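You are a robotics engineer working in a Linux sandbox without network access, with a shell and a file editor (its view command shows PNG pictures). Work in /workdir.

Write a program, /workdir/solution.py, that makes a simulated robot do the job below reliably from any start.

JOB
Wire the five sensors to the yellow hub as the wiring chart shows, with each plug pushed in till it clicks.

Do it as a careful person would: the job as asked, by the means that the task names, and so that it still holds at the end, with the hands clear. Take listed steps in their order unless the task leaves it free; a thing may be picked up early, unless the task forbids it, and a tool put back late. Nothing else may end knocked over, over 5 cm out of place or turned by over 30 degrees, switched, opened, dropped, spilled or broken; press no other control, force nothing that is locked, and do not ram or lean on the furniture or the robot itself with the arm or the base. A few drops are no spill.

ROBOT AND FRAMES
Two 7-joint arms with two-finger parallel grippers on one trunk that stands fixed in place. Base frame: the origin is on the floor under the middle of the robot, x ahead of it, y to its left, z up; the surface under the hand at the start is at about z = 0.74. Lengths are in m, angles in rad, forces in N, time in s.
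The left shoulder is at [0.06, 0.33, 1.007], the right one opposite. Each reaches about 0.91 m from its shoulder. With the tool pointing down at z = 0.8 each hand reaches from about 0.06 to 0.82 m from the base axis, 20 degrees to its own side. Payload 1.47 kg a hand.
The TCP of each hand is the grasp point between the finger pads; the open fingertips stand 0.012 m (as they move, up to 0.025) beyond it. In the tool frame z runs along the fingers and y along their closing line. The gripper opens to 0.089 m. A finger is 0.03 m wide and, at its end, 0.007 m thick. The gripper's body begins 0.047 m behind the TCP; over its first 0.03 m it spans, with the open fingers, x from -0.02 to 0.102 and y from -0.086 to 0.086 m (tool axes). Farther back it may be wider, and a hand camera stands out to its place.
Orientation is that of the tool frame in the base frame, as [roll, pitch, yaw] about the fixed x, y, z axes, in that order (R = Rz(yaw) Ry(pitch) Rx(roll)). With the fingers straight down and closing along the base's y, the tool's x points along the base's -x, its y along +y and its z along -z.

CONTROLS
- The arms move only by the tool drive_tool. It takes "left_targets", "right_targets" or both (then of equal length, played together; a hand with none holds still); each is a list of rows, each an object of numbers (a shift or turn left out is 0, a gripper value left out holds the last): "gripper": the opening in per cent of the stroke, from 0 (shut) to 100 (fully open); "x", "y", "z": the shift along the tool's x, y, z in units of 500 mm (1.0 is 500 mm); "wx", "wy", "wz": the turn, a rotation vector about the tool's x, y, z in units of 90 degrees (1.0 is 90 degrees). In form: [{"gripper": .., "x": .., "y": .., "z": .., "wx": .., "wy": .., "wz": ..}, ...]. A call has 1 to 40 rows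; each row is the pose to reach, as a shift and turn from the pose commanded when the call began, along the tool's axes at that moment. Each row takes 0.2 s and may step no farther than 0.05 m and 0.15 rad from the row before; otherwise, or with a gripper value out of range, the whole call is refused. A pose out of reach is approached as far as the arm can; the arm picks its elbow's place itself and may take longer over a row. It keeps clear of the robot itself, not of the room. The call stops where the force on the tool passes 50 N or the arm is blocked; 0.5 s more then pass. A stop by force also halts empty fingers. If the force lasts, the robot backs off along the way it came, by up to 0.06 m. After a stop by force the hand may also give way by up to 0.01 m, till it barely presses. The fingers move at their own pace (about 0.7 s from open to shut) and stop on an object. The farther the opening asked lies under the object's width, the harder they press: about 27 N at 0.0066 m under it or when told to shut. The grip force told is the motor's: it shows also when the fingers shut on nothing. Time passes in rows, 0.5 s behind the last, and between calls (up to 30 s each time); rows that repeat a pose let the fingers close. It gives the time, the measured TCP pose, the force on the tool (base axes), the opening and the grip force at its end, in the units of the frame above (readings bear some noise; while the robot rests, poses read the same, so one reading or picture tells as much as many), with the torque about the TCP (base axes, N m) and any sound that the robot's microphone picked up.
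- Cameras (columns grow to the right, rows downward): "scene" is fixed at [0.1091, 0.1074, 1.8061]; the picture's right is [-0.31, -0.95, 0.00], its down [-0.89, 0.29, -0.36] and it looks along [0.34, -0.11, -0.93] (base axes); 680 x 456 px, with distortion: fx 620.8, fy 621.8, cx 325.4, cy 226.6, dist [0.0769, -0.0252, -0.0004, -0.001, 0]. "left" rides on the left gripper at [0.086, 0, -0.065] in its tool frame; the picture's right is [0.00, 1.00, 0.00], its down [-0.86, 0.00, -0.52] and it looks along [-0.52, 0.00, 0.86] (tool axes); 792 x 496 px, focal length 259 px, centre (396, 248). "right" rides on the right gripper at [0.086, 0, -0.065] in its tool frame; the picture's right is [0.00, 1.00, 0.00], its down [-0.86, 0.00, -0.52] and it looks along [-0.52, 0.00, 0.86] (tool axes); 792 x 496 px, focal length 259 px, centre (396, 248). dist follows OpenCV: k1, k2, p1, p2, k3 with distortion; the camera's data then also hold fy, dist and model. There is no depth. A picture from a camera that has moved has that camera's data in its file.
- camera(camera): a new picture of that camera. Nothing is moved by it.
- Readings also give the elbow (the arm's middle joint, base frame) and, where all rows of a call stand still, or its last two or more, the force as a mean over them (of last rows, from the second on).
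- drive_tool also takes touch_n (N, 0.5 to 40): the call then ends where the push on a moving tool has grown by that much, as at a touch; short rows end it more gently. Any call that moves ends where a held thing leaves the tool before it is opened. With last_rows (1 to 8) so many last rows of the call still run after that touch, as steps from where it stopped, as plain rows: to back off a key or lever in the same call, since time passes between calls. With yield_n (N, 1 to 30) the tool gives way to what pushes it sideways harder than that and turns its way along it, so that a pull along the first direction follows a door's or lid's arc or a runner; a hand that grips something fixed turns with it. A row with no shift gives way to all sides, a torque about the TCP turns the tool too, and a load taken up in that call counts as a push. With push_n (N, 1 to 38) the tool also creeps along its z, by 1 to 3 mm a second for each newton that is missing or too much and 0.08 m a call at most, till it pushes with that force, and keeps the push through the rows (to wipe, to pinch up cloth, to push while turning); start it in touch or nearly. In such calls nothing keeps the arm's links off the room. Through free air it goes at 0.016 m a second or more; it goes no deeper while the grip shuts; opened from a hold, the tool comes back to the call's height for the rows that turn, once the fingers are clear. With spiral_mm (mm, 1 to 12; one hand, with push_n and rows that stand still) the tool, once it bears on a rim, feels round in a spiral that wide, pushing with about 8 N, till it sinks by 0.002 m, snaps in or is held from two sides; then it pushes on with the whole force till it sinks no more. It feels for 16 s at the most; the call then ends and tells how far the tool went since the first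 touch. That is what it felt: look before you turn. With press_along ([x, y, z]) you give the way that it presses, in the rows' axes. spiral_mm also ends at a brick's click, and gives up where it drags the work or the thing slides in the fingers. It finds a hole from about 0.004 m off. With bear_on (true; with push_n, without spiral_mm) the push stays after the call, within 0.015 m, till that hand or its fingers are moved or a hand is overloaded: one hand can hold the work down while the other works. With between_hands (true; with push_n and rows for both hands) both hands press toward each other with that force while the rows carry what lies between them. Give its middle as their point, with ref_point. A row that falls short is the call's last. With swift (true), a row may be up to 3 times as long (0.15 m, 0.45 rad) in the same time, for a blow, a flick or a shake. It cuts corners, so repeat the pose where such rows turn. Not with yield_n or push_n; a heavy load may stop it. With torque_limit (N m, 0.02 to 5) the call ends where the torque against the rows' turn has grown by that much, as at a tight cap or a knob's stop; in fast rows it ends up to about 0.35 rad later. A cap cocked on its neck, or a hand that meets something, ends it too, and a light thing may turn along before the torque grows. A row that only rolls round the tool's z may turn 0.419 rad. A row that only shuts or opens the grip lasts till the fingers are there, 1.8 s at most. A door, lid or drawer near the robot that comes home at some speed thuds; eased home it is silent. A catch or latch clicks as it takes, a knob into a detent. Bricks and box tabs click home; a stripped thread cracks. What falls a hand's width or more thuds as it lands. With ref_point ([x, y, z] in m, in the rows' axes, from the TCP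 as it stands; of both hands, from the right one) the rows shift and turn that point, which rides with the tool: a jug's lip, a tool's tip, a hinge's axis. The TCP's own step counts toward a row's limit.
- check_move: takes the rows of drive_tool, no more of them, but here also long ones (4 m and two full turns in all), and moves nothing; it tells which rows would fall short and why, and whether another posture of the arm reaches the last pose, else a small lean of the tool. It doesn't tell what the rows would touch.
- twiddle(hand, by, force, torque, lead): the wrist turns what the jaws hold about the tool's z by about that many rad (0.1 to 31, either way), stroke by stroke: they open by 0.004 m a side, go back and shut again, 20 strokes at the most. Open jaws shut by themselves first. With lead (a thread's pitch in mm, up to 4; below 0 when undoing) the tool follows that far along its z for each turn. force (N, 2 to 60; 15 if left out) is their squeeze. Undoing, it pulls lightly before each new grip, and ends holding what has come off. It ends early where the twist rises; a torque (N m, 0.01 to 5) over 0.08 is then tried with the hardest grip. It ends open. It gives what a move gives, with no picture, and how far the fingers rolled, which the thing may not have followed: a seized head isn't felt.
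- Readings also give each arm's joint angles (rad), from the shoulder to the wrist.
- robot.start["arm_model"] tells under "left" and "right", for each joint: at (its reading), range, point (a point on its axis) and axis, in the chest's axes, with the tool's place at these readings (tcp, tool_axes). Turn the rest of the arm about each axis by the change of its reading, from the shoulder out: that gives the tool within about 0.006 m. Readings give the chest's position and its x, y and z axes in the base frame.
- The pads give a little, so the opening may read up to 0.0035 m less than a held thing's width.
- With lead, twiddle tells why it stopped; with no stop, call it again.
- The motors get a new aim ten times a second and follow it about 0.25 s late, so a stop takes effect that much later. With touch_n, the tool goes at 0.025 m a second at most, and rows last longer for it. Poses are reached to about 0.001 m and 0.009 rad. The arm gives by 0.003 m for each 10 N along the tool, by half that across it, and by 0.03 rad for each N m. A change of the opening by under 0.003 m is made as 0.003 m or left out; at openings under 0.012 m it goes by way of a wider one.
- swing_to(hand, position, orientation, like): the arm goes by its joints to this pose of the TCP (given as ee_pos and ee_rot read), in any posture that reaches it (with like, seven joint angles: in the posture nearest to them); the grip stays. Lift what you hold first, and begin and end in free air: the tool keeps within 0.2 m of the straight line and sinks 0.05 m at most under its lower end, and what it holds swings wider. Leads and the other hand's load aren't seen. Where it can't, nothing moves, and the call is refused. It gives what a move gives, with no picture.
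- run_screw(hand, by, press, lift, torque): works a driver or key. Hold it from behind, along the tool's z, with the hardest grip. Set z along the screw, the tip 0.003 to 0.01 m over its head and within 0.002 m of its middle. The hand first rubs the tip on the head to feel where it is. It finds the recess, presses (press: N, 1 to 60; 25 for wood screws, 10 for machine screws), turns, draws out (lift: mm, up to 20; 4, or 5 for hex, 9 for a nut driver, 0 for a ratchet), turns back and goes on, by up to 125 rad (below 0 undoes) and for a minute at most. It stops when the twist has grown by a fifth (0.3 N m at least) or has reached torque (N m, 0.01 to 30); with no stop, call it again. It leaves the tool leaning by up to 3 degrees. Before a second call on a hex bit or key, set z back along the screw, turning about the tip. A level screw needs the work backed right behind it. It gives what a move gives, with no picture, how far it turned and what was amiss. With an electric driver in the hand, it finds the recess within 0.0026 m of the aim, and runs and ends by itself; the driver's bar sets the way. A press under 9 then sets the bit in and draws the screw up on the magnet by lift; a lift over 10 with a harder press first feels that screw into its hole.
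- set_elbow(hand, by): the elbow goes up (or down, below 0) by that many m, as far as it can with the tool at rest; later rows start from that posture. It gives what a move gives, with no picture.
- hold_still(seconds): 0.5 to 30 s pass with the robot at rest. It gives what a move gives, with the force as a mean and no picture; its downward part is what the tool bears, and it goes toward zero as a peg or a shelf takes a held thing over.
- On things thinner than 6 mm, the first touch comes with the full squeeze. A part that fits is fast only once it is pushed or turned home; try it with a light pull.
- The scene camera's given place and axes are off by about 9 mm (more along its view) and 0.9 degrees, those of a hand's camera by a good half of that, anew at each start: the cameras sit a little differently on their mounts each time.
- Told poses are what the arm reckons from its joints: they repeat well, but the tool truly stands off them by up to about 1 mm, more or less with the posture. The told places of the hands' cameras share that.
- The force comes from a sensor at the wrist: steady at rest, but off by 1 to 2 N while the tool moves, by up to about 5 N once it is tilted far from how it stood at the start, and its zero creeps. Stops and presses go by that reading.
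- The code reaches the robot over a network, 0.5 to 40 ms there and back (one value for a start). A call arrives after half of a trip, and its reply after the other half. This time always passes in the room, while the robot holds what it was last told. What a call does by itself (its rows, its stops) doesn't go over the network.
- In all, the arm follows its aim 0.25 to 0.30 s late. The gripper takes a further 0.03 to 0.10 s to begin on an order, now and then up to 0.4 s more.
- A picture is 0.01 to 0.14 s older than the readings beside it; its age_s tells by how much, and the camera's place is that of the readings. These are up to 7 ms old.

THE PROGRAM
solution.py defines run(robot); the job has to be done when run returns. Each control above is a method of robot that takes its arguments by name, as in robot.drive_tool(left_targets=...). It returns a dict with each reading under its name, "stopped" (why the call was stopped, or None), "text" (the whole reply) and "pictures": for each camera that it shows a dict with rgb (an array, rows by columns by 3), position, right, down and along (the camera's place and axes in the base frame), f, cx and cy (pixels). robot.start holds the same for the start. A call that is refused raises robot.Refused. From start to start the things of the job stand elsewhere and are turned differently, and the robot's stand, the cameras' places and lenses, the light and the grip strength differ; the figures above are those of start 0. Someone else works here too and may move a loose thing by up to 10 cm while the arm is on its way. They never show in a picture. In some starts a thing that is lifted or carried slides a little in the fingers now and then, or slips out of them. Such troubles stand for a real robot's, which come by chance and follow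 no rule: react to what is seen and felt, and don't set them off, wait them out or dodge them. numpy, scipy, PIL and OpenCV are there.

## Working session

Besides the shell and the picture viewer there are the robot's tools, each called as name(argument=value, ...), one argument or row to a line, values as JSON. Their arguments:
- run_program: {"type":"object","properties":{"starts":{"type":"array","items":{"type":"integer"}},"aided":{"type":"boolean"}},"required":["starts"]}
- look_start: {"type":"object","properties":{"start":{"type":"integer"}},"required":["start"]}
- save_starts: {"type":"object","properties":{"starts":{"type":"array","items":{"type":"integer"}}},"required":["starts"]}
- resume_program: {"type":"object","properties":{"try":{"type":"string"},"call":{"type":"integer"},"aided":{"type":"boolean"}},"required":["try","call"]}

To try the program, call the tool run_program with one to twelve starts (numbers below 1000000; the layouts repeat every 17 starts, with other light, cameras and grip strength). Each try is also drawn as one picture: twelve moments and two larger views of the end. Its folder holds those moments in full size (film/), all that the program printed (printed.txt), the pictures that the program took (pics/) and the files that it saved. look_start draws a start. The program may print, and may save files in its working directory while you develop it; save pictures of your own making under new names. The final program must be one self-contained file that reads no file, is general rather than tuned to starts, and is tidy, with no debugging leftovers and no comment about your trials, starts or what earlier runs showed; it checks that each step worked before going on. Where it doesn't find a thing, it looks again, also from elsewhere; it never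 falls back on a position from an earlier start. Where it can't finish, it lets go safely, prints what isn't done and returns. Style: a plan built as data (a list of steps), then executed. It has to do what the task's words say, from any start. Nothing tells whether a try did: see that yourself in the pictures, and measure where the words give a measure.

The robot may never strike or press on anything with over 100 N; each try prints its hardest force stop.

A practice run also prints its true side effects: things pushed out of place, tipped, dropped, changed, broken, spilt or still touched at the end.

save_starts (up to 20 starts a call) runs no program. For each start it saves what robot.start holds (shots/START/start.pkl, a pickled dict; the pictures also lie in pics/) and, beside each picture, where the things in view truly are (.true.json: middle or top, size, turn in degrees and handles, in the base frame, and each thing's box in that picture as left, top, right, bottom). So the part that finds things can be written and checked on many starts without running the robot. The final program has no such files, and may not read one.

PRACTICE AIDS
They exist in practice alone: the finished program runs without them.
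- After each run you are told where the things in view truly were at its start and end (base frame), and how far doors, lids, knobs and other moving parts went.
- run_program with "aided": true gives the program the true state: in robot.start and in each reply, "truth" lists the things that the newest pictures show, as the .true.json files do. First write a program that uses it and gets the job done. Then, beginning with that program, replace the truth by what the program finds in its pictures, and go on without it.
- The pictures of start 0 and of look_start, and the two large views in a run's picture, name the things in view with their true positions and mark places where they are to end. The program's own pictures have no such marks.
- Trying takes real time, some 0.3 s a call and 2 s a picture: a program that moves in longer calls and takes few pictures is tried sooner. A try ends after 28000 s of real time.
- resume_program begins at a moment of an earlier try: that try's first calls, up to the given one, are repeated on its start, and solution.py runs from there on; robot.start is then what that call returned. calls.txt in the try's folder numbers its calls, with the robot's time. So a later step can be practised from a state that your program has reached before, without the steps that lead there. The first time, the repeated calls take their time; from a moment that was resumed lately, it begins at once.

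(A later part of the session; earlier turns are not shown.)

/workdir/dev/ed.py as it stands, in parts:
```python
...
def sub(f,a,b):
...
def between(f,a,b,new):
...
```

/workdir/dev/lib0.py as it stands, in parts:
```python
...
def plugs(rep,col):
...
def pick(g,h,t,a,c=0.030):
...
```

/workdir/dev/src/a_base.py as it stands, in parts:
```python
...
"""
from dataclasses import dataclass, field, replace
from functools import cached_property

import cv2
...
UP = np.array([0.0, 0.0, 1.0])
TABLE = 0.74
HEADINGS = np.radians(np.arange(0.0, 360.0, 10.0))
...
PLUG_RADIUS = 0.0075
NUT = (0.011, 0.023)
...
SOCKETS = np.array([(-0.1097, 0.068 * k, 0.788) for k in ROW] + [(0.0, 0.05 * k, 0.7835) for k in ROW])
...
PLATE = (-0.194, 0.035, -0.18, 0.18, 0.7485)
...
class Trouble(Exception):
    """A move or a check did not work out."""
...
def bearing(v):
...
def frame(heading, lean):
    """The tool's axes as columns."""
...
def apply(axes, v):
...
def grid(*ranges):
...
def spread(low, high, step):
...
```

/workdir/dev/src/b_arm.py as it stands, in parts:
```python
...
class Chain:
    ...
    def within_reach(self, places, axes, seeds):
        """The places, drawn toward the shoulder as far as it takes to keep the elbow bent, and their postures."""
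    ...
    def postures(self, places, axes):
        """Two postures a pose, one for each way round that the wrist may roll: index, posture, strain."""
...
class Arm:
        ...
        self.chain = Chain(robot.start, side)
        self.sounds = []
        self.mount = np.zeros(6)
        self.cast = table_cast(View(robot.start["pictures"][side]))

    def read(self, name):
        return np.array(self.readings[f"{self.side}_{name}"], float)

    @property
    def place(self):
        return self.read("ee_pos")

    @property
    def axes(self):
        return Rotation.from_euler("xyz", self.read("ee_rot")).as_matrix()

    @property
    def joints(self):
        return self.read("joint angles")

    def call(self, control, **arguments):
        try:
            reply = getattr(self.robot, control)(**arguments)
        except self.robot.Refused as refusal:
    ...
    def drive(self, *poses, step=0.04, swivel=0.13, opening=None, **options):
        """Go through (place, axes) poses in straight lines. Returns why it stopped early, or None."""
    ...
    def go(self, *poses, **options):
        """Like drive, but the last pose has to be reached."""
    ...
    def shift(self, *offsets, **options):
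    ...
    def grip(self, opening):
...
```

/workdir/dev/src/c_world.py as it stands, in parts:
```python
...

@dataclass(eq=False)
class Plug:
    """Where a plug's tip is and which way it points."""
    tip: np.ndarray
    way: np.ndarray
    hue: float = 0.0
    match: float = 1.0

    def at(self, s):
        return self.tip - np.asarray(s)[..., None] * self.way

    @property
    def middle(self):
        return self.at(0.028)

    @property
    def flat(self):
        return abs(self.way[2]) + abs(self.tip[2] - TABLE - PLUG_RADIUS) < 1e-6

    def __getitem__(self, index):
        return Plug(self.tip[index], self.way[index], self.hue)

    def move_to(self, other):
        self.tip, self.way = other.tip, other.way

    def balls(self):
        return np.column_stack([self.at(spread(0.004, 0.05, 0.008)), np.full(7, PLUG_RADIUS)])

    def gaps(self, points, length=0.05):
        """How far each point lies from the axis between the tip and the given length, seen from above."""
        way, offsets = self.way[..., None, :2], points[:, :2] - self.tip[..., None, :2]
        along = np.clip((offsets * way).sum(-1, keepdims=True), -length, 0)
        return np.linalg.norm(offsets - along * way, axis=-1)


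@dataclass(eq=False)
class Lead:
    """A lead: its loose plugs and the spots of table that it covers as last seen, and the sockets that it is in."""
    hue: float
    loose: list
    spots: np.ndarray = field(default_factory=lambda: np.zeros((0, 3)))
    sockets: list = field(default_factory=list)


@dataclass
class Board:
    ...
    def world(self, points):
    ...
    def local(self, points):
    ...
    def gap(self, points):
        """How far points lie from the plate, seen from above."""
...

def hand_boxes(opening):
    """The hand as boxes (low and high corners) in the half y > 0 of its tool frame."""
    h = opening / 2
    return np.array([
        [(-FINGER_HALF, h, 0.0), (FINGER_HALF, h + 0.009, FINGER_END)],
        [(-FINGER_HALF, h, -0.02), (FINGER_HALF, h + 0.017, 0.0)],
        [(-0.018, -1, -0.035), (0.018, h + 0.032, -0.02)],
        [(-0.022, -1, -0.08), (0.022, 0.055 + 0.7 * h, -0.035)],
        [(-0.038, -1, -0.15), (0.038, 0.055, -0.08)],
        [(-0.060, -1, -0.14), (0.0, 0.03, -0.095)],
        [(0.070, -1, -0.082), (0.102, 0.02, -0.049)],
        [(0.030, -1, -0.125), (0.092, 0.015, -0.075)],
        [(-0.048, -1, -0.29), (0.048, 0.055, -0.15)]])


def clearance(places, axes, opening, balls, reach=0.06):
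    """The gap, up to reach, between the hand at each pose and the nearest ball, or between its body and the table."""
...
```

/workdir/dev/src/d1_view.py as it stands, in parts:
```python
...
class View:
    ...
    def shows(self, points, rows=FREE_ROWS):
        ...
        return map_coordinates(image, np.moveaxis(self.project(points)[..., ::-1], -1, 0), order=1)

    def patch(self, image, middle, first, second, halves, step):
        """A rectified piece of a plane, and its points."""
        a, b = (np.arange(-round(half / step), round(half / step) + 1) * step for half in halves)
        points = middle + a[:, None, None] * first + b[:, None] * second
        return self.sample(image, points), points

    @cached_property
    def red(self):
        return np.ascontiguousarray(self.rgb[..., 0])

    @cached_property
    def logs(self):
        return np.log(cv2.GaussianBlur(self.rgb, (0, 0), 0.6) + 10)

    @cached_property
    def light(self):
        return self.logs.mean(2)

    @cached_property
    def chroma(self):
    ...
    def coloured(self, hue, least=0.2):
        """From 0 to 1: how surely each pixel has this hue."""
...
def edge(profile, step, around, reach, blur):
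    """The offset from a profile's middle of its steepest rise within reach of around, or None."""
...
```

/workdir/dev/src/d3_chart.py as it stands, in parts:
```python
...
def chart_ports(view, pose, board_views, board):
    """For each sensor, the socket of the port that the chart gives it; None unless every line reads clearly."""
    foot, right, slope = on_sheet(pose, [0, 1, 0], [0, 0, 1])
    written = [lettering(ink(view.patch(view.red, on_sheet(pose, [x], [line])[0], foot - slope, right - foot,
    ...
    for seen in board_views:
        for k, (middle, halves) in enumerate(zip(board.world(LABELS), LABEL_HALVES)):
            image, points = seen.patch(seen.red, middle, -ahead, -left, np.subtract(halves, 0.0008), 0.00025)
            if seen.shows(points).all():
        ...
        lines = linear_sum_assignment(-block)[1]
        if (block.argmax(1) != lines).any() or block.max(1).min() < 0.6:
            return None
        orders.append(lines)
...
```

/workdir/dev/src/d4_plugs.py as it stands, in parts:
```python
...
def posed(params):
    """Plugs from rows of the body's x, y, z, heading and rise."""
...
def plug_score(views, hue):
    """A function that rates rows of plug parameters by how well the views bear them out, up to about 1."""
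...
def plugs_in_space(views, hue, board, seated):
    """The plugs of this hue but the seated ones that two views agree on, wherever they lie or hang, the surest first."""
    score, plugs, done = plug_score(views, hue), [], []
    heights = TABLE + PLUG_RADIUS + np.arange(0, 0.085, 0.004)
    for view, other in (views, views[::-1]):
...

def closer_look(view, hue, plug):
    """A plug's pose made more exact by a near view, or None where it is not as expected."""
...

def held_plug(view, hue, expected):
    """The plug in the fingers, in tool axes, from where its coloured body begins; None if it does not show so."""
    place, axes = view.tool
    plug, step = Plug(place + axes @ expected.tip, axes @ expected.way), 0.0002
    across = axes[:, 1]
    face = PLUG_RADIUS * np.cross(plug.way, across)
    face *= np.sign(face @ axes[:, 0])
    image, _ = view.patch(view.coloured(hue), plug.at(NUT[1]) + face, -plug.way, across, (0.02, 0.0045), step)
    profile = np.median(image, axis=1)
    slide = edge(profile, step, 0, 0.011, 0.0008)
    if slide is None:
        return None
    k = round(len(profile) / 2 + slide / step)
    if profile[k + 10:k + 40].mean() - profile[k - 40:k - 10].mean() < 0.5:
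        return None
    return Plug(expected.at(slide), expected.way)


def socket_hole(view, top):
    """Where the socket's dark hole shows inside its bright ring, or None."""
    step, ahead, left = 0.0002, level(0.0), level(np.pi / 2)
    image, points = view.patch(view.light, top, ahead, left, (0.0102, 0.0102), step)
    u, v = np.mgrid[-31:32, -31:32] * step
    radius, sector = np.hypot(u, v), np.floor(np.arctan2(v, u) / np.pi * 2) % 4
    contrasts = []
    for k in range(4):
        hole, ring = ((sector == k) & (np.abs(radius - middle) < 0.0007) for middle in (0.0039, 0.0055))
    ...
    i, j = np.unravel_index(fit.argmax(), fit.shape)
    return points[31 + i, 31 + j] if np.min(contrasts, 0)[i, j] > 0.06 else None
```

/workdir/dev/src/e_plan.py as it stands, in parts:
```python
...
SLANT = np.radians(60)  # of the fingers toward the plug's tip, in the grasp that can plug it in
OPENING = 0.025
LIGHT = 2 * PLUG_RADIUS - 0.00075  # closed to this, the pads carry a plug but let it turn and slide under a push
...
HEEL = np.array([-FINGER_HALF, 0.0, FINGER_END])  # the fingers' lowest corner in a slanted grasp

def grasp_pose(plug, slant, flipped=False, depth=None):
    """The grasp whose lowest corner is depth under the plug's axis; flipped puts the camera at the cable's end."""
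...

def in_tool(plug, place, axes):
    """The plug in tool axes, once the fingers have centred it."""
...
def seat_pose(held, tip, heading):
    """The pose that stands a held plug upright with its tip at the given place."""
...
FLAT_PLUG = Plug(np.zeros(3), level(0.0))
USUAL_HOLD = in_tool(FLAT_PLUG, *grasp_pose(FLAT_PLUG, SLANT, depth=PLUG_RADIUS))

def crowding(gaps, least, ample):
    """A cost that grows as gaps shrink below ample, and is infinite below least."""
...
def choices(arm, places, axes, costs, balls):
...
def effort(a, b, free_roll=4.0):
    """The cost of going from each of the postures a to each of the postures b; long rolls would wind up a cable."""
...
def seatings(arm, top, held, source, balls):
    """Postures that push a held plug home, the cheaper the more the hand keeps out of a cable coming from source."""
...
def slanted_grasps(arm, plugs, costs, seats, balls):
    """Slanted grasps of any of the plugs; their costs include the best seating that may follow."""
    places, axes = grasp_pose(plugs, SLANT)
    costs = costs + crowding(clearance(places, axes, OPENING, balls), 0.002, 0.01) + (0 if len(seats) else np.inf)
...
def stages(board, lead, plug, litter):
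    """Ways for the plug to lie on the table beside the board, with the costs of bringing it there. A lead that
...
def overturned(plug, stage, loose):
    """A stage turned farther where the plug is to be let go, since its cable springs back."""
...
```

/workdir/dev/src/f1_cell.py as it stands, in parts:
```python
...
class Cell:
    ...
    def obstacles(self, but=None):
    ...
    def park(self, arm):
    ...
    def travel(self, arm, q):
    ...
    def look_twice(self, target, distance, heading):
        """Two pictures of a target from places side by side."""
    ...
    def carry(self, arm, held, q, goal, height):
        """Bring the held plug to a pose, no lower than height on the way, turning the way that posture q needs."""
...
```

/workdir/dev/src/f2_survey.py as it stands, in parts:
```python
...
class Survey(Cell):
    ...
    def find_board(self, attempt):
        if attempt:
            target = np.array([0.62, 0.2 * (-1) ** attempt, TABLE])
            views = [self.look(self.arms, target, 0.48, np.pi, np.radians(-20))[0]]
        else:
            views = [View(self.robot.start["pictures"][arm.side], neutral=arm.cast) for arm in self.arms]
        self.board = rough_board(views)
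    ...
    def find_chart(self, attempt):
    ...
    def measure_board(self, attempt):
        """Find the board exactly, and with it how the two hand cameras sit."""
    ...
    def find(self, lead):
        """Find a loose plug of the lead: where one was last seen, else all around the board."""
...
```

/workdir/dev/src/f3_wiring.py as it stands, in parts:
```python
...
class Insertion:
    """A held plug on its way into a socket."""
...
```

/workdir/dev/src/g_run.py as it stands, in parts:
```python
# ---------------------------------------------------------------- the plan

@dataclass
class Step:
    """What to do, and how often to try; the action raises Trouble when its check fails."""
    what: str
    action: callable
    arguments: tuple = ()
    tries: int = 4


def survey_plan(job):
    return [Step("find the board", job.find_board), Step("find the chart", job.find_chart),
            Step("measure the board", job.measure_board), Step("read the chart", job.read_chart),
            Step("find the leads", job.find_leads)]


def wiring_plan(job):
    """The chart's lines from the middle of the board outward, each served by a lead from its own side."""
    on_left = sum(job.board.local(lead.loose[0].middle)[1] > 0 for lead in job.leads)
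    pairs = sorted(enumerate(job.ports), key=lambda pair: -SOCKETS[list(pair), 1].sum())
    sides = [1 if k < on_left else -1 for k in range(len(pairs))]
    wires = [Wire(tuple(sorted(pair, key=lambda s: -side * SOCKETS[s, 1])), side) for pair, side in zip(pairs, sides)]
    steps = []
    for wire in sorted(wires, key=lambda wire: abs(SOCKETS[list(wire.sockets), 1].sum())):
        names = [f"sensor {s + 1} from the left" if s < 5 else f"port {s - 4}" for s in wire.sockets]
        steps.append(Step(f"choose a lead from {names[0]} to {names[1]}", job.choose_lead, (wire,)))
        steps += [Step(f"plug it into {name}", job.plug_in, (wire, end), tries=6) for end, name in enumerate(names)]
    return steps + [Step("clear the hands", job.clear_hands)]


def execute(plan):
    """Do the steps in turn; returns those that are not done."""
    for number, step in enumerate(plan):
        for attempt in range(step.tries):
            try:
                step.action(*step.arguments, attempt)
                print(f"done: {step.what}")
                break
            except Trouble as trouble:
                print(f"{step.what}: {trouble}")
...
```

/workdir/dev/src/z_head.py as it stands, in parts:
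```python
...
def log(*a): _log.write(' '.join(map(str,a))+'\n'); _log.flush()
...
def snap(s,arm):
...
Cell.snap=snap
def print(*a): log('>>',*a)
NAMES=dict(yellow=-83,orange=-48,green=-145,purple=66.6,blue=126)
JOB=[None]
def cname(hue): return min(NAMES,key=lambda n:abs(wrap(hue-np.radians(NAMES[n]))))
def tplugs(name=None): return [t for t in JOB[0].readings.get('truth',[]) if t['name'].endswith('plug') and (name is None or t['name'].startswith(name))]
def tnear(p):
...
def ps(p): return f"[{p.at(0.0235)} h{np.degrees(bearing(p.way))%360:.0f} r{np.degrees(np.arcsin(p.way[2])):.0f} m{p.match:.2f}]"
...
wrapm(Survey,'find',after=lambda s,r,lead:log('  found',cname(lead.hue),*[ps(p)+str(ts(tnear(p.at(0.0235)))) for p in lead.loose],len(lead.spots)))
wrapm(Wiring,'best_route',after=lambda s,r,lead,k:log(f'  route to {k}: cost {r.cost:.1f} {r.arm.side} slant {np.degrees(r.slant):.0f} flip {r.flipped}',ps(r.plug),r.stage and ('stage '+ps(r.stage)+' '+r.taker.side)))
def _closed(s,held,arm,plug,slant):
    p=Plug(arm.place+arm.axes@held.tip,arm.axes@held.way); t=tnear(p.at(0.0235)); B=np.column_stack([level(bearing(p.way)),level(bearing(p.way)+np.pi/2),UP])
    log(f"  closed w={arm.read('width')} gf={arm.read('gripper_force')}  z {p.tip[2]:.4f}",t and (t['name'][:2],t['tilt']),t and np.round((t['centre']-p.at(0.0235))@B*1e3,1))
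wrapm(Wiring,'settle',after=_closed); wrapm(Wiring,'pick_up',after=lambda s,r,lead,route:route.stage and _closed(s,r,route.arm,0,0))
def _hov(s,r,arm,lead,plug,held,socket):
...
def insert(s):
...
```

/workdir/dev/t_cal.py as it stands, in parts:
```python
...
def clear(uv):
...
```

```bash
cd /workdir/dev; cat ed.py; cp -r src /workdir/tmp/src_019; python3 - <<'E'
from ed import *
# ---- chart: labels from the darkest channel, one line may follow by elimination
sub('d1_view.py','''    @cached_property
    def logs(self):''','''    @cached_property
    def white(self):
        return self.rgb.min(2)

    @cached_property
    def logs(self):''')
sub('d3_chart.py','seen.patch(seen.red, middle, -ahead','seen.patch(seen.white, middle, -ahead')
sub('d3_chart.py','''        if (block.argmax(1) != lines).any() or block.max(1).min() < 0.6:
''','''        if np.sum((block.argmax(1) == lines) & (block.max(1) > 0.7)) < 4:
''')
sub('d3_chart.py','None unless every line reads clearly','None if that is in doubt')

# ---- plugs cannot sink into the table or the plate
sub('c_world.py','''

def hand_boxes(opening):''','''
    def floor(self, points):
        """The height of the plate or the table under the points."""
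        return np.where(self.gap(points) > 0, TABLE, PLATE[4])


def hand_boxes(opening):''')
sub('d4_plugs.py','''    score, plugs, done = plug_score(views, hue), [], []
''','''    likeness, plugs, done = plug_score(views, hue), [], []

    def score(params):
        ends = posed(params[:, None]).at(np.array([NUT[0], 0.042]))
        return likeness(params) - 25 * np.maximum(board.floor(ends) + PLUG_RADIUS - 0.001 - ends[..., 2], 0).sum(1)

''')
between('d4_plugs.py','def held_plug(view','def socket_hole','''def held_plug(view, hue, expected):
    """The plug in the fingers, in tool axes, from where its coloured body begins; None if it does not show so."""
    place, axes = view.tool
    plug, step = Plug(place + axes @ expected.tip, axes @ expected.way), 0.0002
    face = PLUG_RADIUS * np.cross(axes[:, 1], plug.way)
    image, _ = view.patch(view.coloured(hue), plug.at(NUT[1]) + face, -plug.way, axes[:, 1], (0.02, 0.0045), step)
    profile = np.median(image, axis=1)
    slide = edge(profile, step, 0, 0.011, 0.0008)
    if slide is None:
        return None
    k = round(len(profile) / 2 + slide / step)
    if profile[k + 10:k + 40].mean() - profile[k - 40:k - 10].mean() < 0.5:
        return None
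    return Plug(expected.at(slide), expected.way)


def nose_excess(view, held):
    """How much too long the held plug's dark nose looks against the table, as it does when it is pitched up."""
    place, axes = view.tool
    way, step = axes @ held.way, 0.0002
    rim = place + axes @ held.at(-0.003) - 0.0045 * np.cross(axes[:, 1], way)
    image, _ = view.patch(view.red, rim, way, axes[:, 1], (0.012, 0.002), step)
    return edge(np.log(np.median(image, axis=1) + 25), step, 0.001, 0.008, 0.0005) or 0.0


''')
sub('d4_plugs.py','def socket_hole(view, top):','def socket_hole(view, top, least=0.06):')
sub('d4_plugs.py','[i, j] > 0.06 else','[i, j] > least else')

# ---- grasps
between('e_plan.py','def grasp_pose(plug','def in_tool','''@dataclass(frozen=True)
class Grasp:
    """A way to take a plug: flipped puts the camera at the cable's end; by_cable needs no room beside the plug."""
    slant: float = SLANT
    flipped: bool = False
    by_cable: bool = False

    @property
    def opening(self):
        return 0.015 if self.by_cable else OPENING

    @property
    def passing(self):
        """Whether the hand has to let go before it can hold the plug for plugging in."""
        return self.flipped or self.by_cable

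    def pose(self, plug, depth=None):
        """The hand's pose, with the fingers' lowest corner depth under the plug's axis."""
        sign, heading, rise = -1 if self.flipped else 1, bearing(plug.way), np.arcsin(plug.way[..., 2])
        axes = frame(heading + np.pi * self.flipped, sign * (self.slant + rise))
        if self.by_cable:
            along, usual = 0.05 + min(0.03 * np.cos(self.slant), 0.015 / np.tan(self.slant)), 0.006
        else:
            along, usual = 0.031 - 0.004 * self.slant / SLANT, np.interp(self.slant, [0, 0.4], [0.002, 0.004])
        corner = plug.at(along) + (depth or usual) * frame(heading, rise)[..., 2]
        return corner - apply(axes, HEEL * [sign, 1, 1]), axes


GRASPS = [(Grasp(slant, flipped), 1.0 + 3 * flipped + 0.2 * slant)
          for slant in np.radians([0, 20, 40, 55]) for flipped in (False, True)]
GRASPS += [(Grasp(slant, flipped, True), 6.0 + flipped - slant) for slant in np.radians([15, 35, 55]) for flipped in (False, True)]


''')
sub('e_plan.py','*grasp_pose(FLAT_PLUG, SLANT, depth=PLUG_RADIUS))','*Grasp().pose(FLAT_PLUG, PLUG_RADIUS))')
sub('e_plan.py','places, axes = grasp_pose(plugs, SLANT)','places, axes = Grasp().pose(plugs)')
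s=open('src/e_plan.py').read()
s=s[:s.index('@dataclass\nclass Route')]+'''@dataclass
class Route:
    """How a plug gets into the slanted grasp: at once, or by way of a stage where it is laid down."""
    cost: float
    arm: Arm
    plug: Plug
    q: np.ndarray
    grasp: Grasp = Grasp()
    stage: Plug = None
    stage_q: np.ndarray = None
    lets_go: bool = False

    def resembles(self, other):
        if (self.arm, self.grasp.flipped, self.grasp.by_cable) != (other.arm, other.grasp.flipped, other.grasp.by_cable):
            return False
        return np.linalg.norm((self.stage or self.plug).at(0.06) - (other.stage or other.plug).at(0.06)) < 0.03


def picks(arm, plug, balls):
    """The arm's cheapest grasps of a plug, two of each kind, with posture and cost."""
    places, axes = map(np.array, zip(*[grasp.pose(plug) for grasp, _ in GRASPS]))
    costs = []
    for (grasp, cost), place, tool in zip(GRASPS, places, axes):
        gaps = clearance(place + np.outer([0, 0.004], UP), np.array([tool] * 2), grasp.opening, balls)
        full, shallow = 2 * crowding(gaps, -0.003 if grasp.by_cable else -0.001, 0.005)
        costs.append(cost + min(full, shallow + 1.5 + 3 * grasp.slant))
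    found = choices(arm, places, axes, np.array(costs), balls)
    ranked = [(GRASPS[found.index[k]][0], found.q[k], found.cost[k]) for k in np.argsort(found.cost)]
    kinds = [[pick for pick in ranked if (pick[0].flipped, pick[0].by_cable) == tuple(kind)] for kind in grid([0, 1], [0, 1])]
    return [pick for kind in kinds for pick in kind[:2]]


def routes(arms, board, lead, plug, socket, balls, litter):
    """The best routes of each kind for bringing a plug to a socket."""
    laid, lay_costs = stages(board, lead, plug, litter)
    starts = [(arm, *pick) for arm in arms for pick in picks(arm, plug, balls)]
    for taker in arms:
        seats = seatings(taker, board.socket(socket), USUAL_HOLD, plug.at(0.12), balls)
        if plug.flat and plug.gaps(litter).min(initial=1) > 0.021:
            found = slanted_grasps(taker, plug[None], 0.0, seats, balls)
            yield from (Route(cost, taker, plug, q) for q, cost in zip(found.q, found.cost))
        takes = slanted_grasps(taker, laid, lay_costs, seats, balls)
        best = np.argsort(takes.cost)[:40]
        for arm, grasp, first, pick_cost in starts if len(takes) else ():
            lets_go = grasp.passing or arm is not taker
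            stage = overturned(plug, laid[takes.index[best]], lets_go)
            places, axes = grasp.pose(stage)
            costs = takes.cost[best] + crowding(clearance(places, axes, grasp.opening, balls), 0.002, 0.01)
            lays = choices(arm, places, axes, costs + pick_cost + 3 * (arm is not taker), balls)
            for k, q, cost in zip(lays.index, lays.q, lays.cost + effort(first[None], lays.q, 2.0)[0]):
                if not lets_go:
                    cost += 2 * max(0, abs(q[6] - takes.q[best[k], 6]) - 1.5)
                yield Route(cost, arm, plug, first, grasp, stage[k], q, lets_go)


'''
open('src/e_plan.py','w').write(s)

s=open('src/f3_wiring.py').read()
s=s[:s.index('@dataclass\nclass Wire')]+'''@dataclass
class Wire:
    """One line of the chart: its two sockets, the side of the board whose lead is to join them, and that lead."""
    sockets: tuple
    side: int
    lead: Lead = None
    tried: list = field(default_factory=list)


class Wiring(Survey):
    """The steps that move plugs."""

    def is_filled(self, socket):
        return any(socket in lead.sockets for lead in self.leads)

    def choose_lead(self, wire):
        """The unused lead nearest to the board, if possible on the wire's side of it and not tried in vain."""
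        def cost(lead):
            y = np.mean([self.board.local(plug.middle)[1] for plug in lead.loose])
            return abs(y) + 0.3 * (y * wire.side < 0) + 0.04 * lead.failures

        if wire.lead is None or not set(wire.lead.sockets) & set(wire.sockets):
            wire.lead = min((lead for lead in self.leads if not lead.sockets), key=cost)
        return wire.lead

    def litter(self, lead, plug):
        """The covered spots of the table, without the plug's own."""
        own = lead.spots[plug.gaps(lead.spots, 0.1) > 0.0125]
        return np.vstack([own] + [other.spots for other in self.leads if other is not lead])

    def best_route(self, wire, socket):
        """The cheapest route, with those made dearer that are like ones tried in vain."""
        def cost(route):
            return route.cost + 8 * self.board.gap(route.plug.middle) + sum(map(route.resembles, wire.tried))

        lead = wire.lead
        options = [route for plug in lead.loose for route in routes(
            self.arms, self.board, lead, plug, socket, self.obstacles(but=plug), self.litter(lead, plug))]
        route = min(options, key=cost, default=None)
        if route is None or np.isinf(route.cost):
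            raise Trouble("no hand can get at the plug")
        wire.tried.append(replace(route, plug=replace(route.plug)))
        return route

    def pick_up(self, lead, route):
        """Take the plug in the light grip, or firmly where the fingers cannot get down far enough for that."""
        arm, plug, grasp = route.arm, route.plug, route.grasp
        place, axes = grasp.pose(plug)
        near = place + 0.04 * UP - 0.03 * axes[:, 2]
        self.travel(arm, arm.chain.within_reach(near[None], axes[None], route.q)[1][0])
        seen = closer_look(self.snap(arm), lead.hue, plug)
        if seen is None and not grasp.by_cable:
            raise Trouble("the plug is not where it was seen")
        plug.move_to(seen or plug)
        place, axes = grasp.pose(plug)
        arm.go((place + 0.016 * UP, axes), opening=grasp.opening, step=0.012)
        if arm.drive((place, axes), step=0.002, touch_n=3):
            arm.shift(0.0005 * UP)
        for opening in (0,) if grasp.by_cable else (LIGHT, 0):
            arm.grip(opening)
            if arm.holds_plug or grasp.by_cable and arm.holds_something:
                return in_tool(plug, arm.place, arm.axes)
        raise Trouble("the fingers did not close on the plug")

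    def lay_down(self, arm, held, plug, stage, q, grasp):
        """Carry the held plug to a stage and set it on the table there."""
        axes = grasp.pose(stage)[1]
        start, place = arm.place + arm.axes @ held.middle, stage.middle - axes @ held.middle
        across = self.board.gap(np.linspace(start, stage.middle, 20)).min() < 0.015
        self.carry(arm, held, q, (place + 0.01 * UP, axes), 0.85 if across else TABLE + 0.03)
        arm.drive((place - 0.0005 * UP, axes), step=0.003, touch_n=4)
        plug.move_to(stage)

    def settle(self, arm, lead, plug, slant):
        """Tilt the lightly closed fingers to the slanted grasp, slide them down to the table and shut them.
        That lays the plug flat, so it is known how it lies in the hand; if it looks otherwise, it is gripped anew."""
        if arm.read("gripper_force") > 8:
            arm.grip(LIGHT)
        if slant < SLANT:
            arm.go(*[Grasp(tilt).pose(plug) for tilt in spread(slant, SLANT, 0.1)[1:]])
        for _ in range(3):
            if not arm.shift(-0.009 * UP, step=0.001, touch_n=4):
                raise Trouble("the fingers did not come down on the table")
            table = (arm.place + arm.axes @ HEEL)[2]
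            arm.grip(0)
            if not arm.holds_plug:
                raise Trouble("the plug slid out of the fingers")
            view = self.snap(arm)
            flat = Plug(plug.tip + np.clip(table - TABLE, -0.002, 0.002) * UP, plug.way)
            held = held_plug(view, lead.hue, in_tool(flat, arm.place, arm.axes))
            if held is not None and nose_excess(view, held) < 0.0018 and arm.read("width") < 0.0154:
                return held
            arm.grip(LIGHT + 0.004)
            arm.shift(0.0035 * UP)
            arm.grip(LIGHT)
        raise Trouble("the plug does not lie flat in the fingers")

    def take(self, wire, socket):
        """Get a plug of the wire's lead into the slanted grasp of a hand that can reach the socket."""
        for _ in range(3):
            self.find(wire.lead)
            route = self.best_route(wire, socket)
            arm, plug, held = route.arm, route.plug, self.pick_up(wire.lead, route)
            if route.stage is not None:
                self.lay_down(arm, held, plug, route.stage, route.stage_q, route.grasp)
            if not route.lets_go:
                return arm, plug, self.settle(arm, wire.lead, plug, route.grasp.slant)
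            self.let_go(arm)
        raise Trouble("the plug does not come to lie within reach")

    def let_go(self, arm):
        arm.grip(OPENING)
        arm.shift(0.03 * UP - 0.05 * arm.axes[:, 2], step=0.02)

    def hover(self, arm, lead, plug, held, socket):
        """Bring the plug over the socket and look at both. Returns the heading, the hold and the socket's top."""
        top = self.board.socket(socket)
        seats = seatings(arm, top, held, plug.at(0.12), self.obstacles(but=plug))
        if not len(seats):
            raise Trouble("the hand cannot stand the plug over its socket")
        best = (effort(arm.joints[None], seats.q)[0] + seats.cost).argmin()
        heading = HEADINGS[seats.index[best]]
        height = 0.86 if any(other.sockets for other in self.leads) else 0.82
        self.carry(arm, held, seats.q[best], seat_pose(held, top + 0.045 * UP, heading), height)
        view = self.snap(arm)
        held, hole = held_plug(view, lead.hue, held), socket_hole(view, top)
        if held is None or not 0.02 < (held.tip - HEEL) @ held.way < 0.039:
            raise Trouble("the plug does not sit right in the fingers")
        return heading, held, top if hole is None else (top + hole) / 2

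    def put_back(self, arm, held, plug):
        """Lay a plug that would not go in where it was taken from."""
        place, axes = Grasp().pose(plug)
        _, q, _ = arm.chain.postures(place[None], axes[None])
        if len(q):
            self.lay_down(arm, held, plug, plug, q[effort(arm.joints[None], q)[0].argmin()], Grasp())

    def plug_in(self, wire, socket, attempt):
        lead = self.choose_lead(wire)
        lead.failures += 1
        arm, plug, held = self.take(wire, socket)
        try:
            Insertion(arm, *self.hover(arm, lead, plug, held, socket)).run()
        except Trouble:
            if arm.holds_plug:
                self.put_back(arm, held, plug)
            raise
        lead.sockets.append(socket)
        lead.loose, lead.failures = [other for other in lead.loose if other is not plug] or [plug], 0
        wire.tried.clear()
        self.let_go(arm)

    def free_hands(self):
        """After a mishap: set down whatever a hand still holds, and draw the low hands back."""
        for arm in self.arms:
            if arm.holds_something and arm.place[2] > TABLE + 0.03:
                arm.shift((TABLE + 0.03 - arm.place[2]) * UP, step=0.005, touch_n=3)
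            if arm.holds_something or arm.place[2] < 0.9:
                self.let_go(arm)

    def inspect(self, attempt):
        """Look whether a socket that took its plug has lost it since."""
        views = self.look_twice(self.board.world([-0.055, 0, 0.79]), 0.24, np.pi + self.board.yaw)
        for lead in self.leads:
            for socket in lead.sockets[:]:
                top = self.board.socket(socket)
                if any(view.shows(top) and socket_hole(view, top, 0.3) is not None for view in views):
                    print(f"{socket_name(socket)} is empty again")
                    lead.sockets.remove(socket)

    def clear_hands(self, attempt):
        for arm in self.arms:
            self.park(arm)


'''
open('src/f3_wiring.py','w').write(s)
sub('c_world.py','''    sockets: list = field(default_factory=list)
''','''    sockets: list = field(default_factory=list)
    failures: int = 0
''')
sub('c_world.py','''@dataclass
class Board:''','''def socket_name(index):
    return f"sensor {index + 1} from the left" if index < 5 else f"port {index - 4}"


@dataclass
class Board:''')
sub('b_arm.py','''    @property
    def holds_plug(self):
        return 0.011 < self.read("width") < 0.0175 and self.read("gripper_force") > 0.7
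''','''    @property
    def holds_something(self):
        return self.read("width") > 0.001 and self.read("gripper_force") > 0.7

    @property
    def holds_plug(self):
        return self.holds_something and 0.011 < self.read("width") < 0.0175
''')
sub('f2_survey.py','''        if attempt:
            self.find_chart(attempt)
''','''        if attempt:
            self.find_chart(attempt)
        if attempt > 1:
            self.measure_board(attempt - 1)
''')
open('src/g_run.py','w').write('''# ---------------------------------------------------------------- the plan

ROUNDS = 4


@dataclass
class Step:
    """What to do and how often to try. The action raises Trouble when its check fails; where there is
    a test of whether the step's work stands, the step is left out while it does."""
    what: str
    action: callable
    stands: callable = None
    tries: int = 4


def survey_plan(job):
    return [Step("find the board", job.find_board), Step("find the chart", job.find_chart),
            Step("measure the board", job.measure_board), Step("read the chart", job.read_chart),
            Step("find the leads", job.find_leads)]


def wiring_plan(job):
    """The chart's lines from the middle of the board outward, each served by a lead from its own side."""
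    on_left = sum(job.board.local(lead.loose[0].middle)[1] > 0 for lead in job.leads)
    pairs = sorted(enumerate(job.ports), key=lambda pair: -SOCKETS[list(pair), 1].sum())
    sides = [1 if k < on_left else -1 for k in range(len(pairs))]
    wires = [Wire(tuple(sorted(pair, key=lambda s: -side * SOCKETS[s, 1])), side) for pair, side in zip(pairs, sides)]
    wires.sort(key=lambda wire: abs(SOCKETS[list(wire.sockets), 1].sum()))
    steps = [Step(f"plug the lead between {' and '.join(map(socket_name, wire.sockets))} into {socket_name(socket)}",
                  partial(job.plug_in, wire, socket), partial(job.is_filled, socket), tries=6)
             for wire in wires for socket in wire.sockets]
    return steps + [Step("inspect the sockets", job.inspect), Step("clear the hands", job.clear_hands)]


def attempt(job, step):
    for number in range(step.tries):
        try:
            if number:
                job.free_hands()
            step.action(number)
            print(f"done: {step.what}")
            return True
        except Exception as trouble:
            print(f"{step.what}: {trouble}")
    with suppress(Trouble):
        job.free_hands()
    return False


def execute(job, plan, rounds):
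    """Go through the plan, and again while some of its work does not stand. Returns the steps that are not done."""
    for _ in range(rounds):
        failed = [step for step in plan if not (step.stands and step.stands()) and not attempt(job, step)]
        undone = [step for step in plan if (not step.stands() if step.stands else step in failed)]
        if not undone:
            break
    return undone


def run(robot):
    job = Wiring(robot)
    for step in survey_plan(job):
        if not attempt(job, step):
            print(f"NOT DONE: {step.what}, and all of the wiring")
            return
    for step in execute(job, wiring_plan(job), ROUNDS):
        print(f"NOT DONE: {step.what}")
''')
sub('a_base.py','''from dataclasses import dataclass, field, replace
from functools import cached_property
''','''from contextlib import suppress
from dataclasses import dataclass, field, replace
from functools import cached_property, partial
''')
# logging tail
sub('z_head.py',"def print(*a): log('>>',*a)","""def print(*a):
    import sys,re
    log('>>',*[re.sub(r'plug the lead between .* into ','',str(x)) for x in a])
    e=sys.exc_info()[1]
    if e is not None and not isinstance(e,Trouble): log(traceback.format_exc())""")
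sub('z_head.py',"slant {np.degrees(r.slant):.0f} flip {r.flipped}',ps(r.plug),r.stage and ('stage '+ps(r.stage)+' '+r.taker.side)))","s{np.degrees(r.grasp.slant):.0f}'+' FLIP'*r.grasp.flipped+' CABLE'*r.grasp.by_cable+' LETGO'*r.lets_go,ps(r.plug),r.stage and ('stage '+ps(r.stage))))")
sub('z_head.py',"def _closed(s,held,arm,plug,slant):","""_ne=nose_excess
def nose_excess(view,held):
    e=_ne(view,held); t=tnear(view.tool[0]+view.tool[1]@held.at(0.0235)); log(f"  nose {e*1e3:.1f} s={(held.tip-HEEL)@held.way*1e3:.1f}",t and t['tilt']); return e
def _closed(s,held,arm,lead,plug,slant):""")
sub('z_head.py',"_closed(s,r,route.arm,0,0)","_closed(s,r,route.arm,0,0,0)")
E
./build.sh z_head.py; grep -n "grasp_pose" src/[a-g]*.py; python3 - <<'E'
import sys; sys.path.insert(0,'/workdir/dev')
from h import *
# sign of the face direction
ax=Grasp().pose(FLAT_PLUG)[1]; print(np.cross(ax[:,1],FLAT_PLUG.way), ax[:,0], USUAL_HOLD)
for g,c in GRASPS: 
    p,a=g.pose(FLAT_PLUG); print(round(np.degrees(g.slant)),g.flipped,g.by_cable,c.round(1),p+a@(HEEL*[-1 if g.flipped else 1,1,1]))
E
```

```text
import os
os.chdir('/workdir/dev/src')
def sub(f,a,b):
    s=open(f).read(); assert s.count(a)==1,(f,s.count(a),a); open(f,'w').write(s.replace(a,b))
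def between(f,a,b,new):
    s=open(f).read(); i=s.index(a); j=s.index(b,i+1) if b else len(s); open(f,'w').write(s[:i]+new+s[j:])
1597 /workdir/solution.py
src/e_plan.py:173:    places, axes = grasp_pose(plug, slants, flips)
src/e_plan.py:188:                places, axes = grasp_pose(stage, slant, flipped)
src/f3_wiring.py:107:        arm, plug, (place, axes) = route.arm, route.plug, grasp_pose(route.plug, route.slant, route.flipped)
src/f3_wiring.py:114:        place, axes = grasp_pose(plug, route.slant, route.flipped)
src/f3_wiring.py:126:        axes = grasp_pose(stage, slant, flipped)[1]
src/f3_wiring.py:139:            arm.go(*[grasp_pose(plug, tilt) for tilt in spread(slant, SLANT, 0.1)[1:]])
src/f3_wiring.py:183:        place, axes = grasp_pose(plug, SLANT)
[-0.  0.  1.] [0.5   0.    0.866] Plug(tip=array([0.005, 0.   , 0.045]), way=array([0.5  , 0.   , 0.866]), hue=0.0, match=1.0)
0 False False 1.0 [-0.031  0.    -0.002]
0 True False 4.0 [-0.031  0.    -0.002]
20 False False 1.1 [-0.03   0.    -0.004]
20 True False 4.1 [-0.03   0.    -0.004]
40 False False 1.1 [-0.028  0.    -0.004]
40 True False 4.1 [-0.028  0.    -0.004]
55 False False 1.2 [-0.027  0.    -0.004]
55 True False 4.2 [-0.027 -0.    -0.004]
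15 False True 5.7 [-0.079  0.    -0.006]
15 True True 6.7 [-0.079  0.    -0.006]
35 False True 5.4 [-0.071  0.    -0.006]
35 True True 6.4 [-0.071  0.    -0.006]
55 False True 5.0 [-0.061  0.    -0.006]
55 True True 6.0 [-0.061 -0.    -0.006]Traceback (most recent call last):
  File "<stdin>", line 100, in <module>
FileNotFoundError: [Errno 2] No such file or directory: 'src/e_plan.py'
```

```bash
ls -t /tmp/bash_jobs.*/ | head -3; d=$(ls -td /tmp/bash_jobs.*/* | sed -n 2p); ls -la $d
```

```text
581dba1f520f
total 116
drwxr-xr-x  8 agent agent  4096 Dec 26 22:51 .
drwxr-xr-x 22 root  root   4096 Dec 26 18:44 ..
drwxr-xr-x  3 agent agent  4096 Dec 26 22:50 dev
drwxr-xr-x  2 agent agent  4096 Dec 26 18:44 pics
drwxr-xr-x 70 agent agent  4096 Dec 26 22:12 runs
drwxr-xr-x 19 agent agent  4096 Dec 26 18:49 shots
-rw-r--r--  1 agent agent 76725 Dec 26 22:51 solution.py
drwxr-xr-x  3 agent agent  4096 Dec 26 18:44 start0
drwxr-xr-x  3 agent agent  4096 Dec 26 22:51 tmp
```

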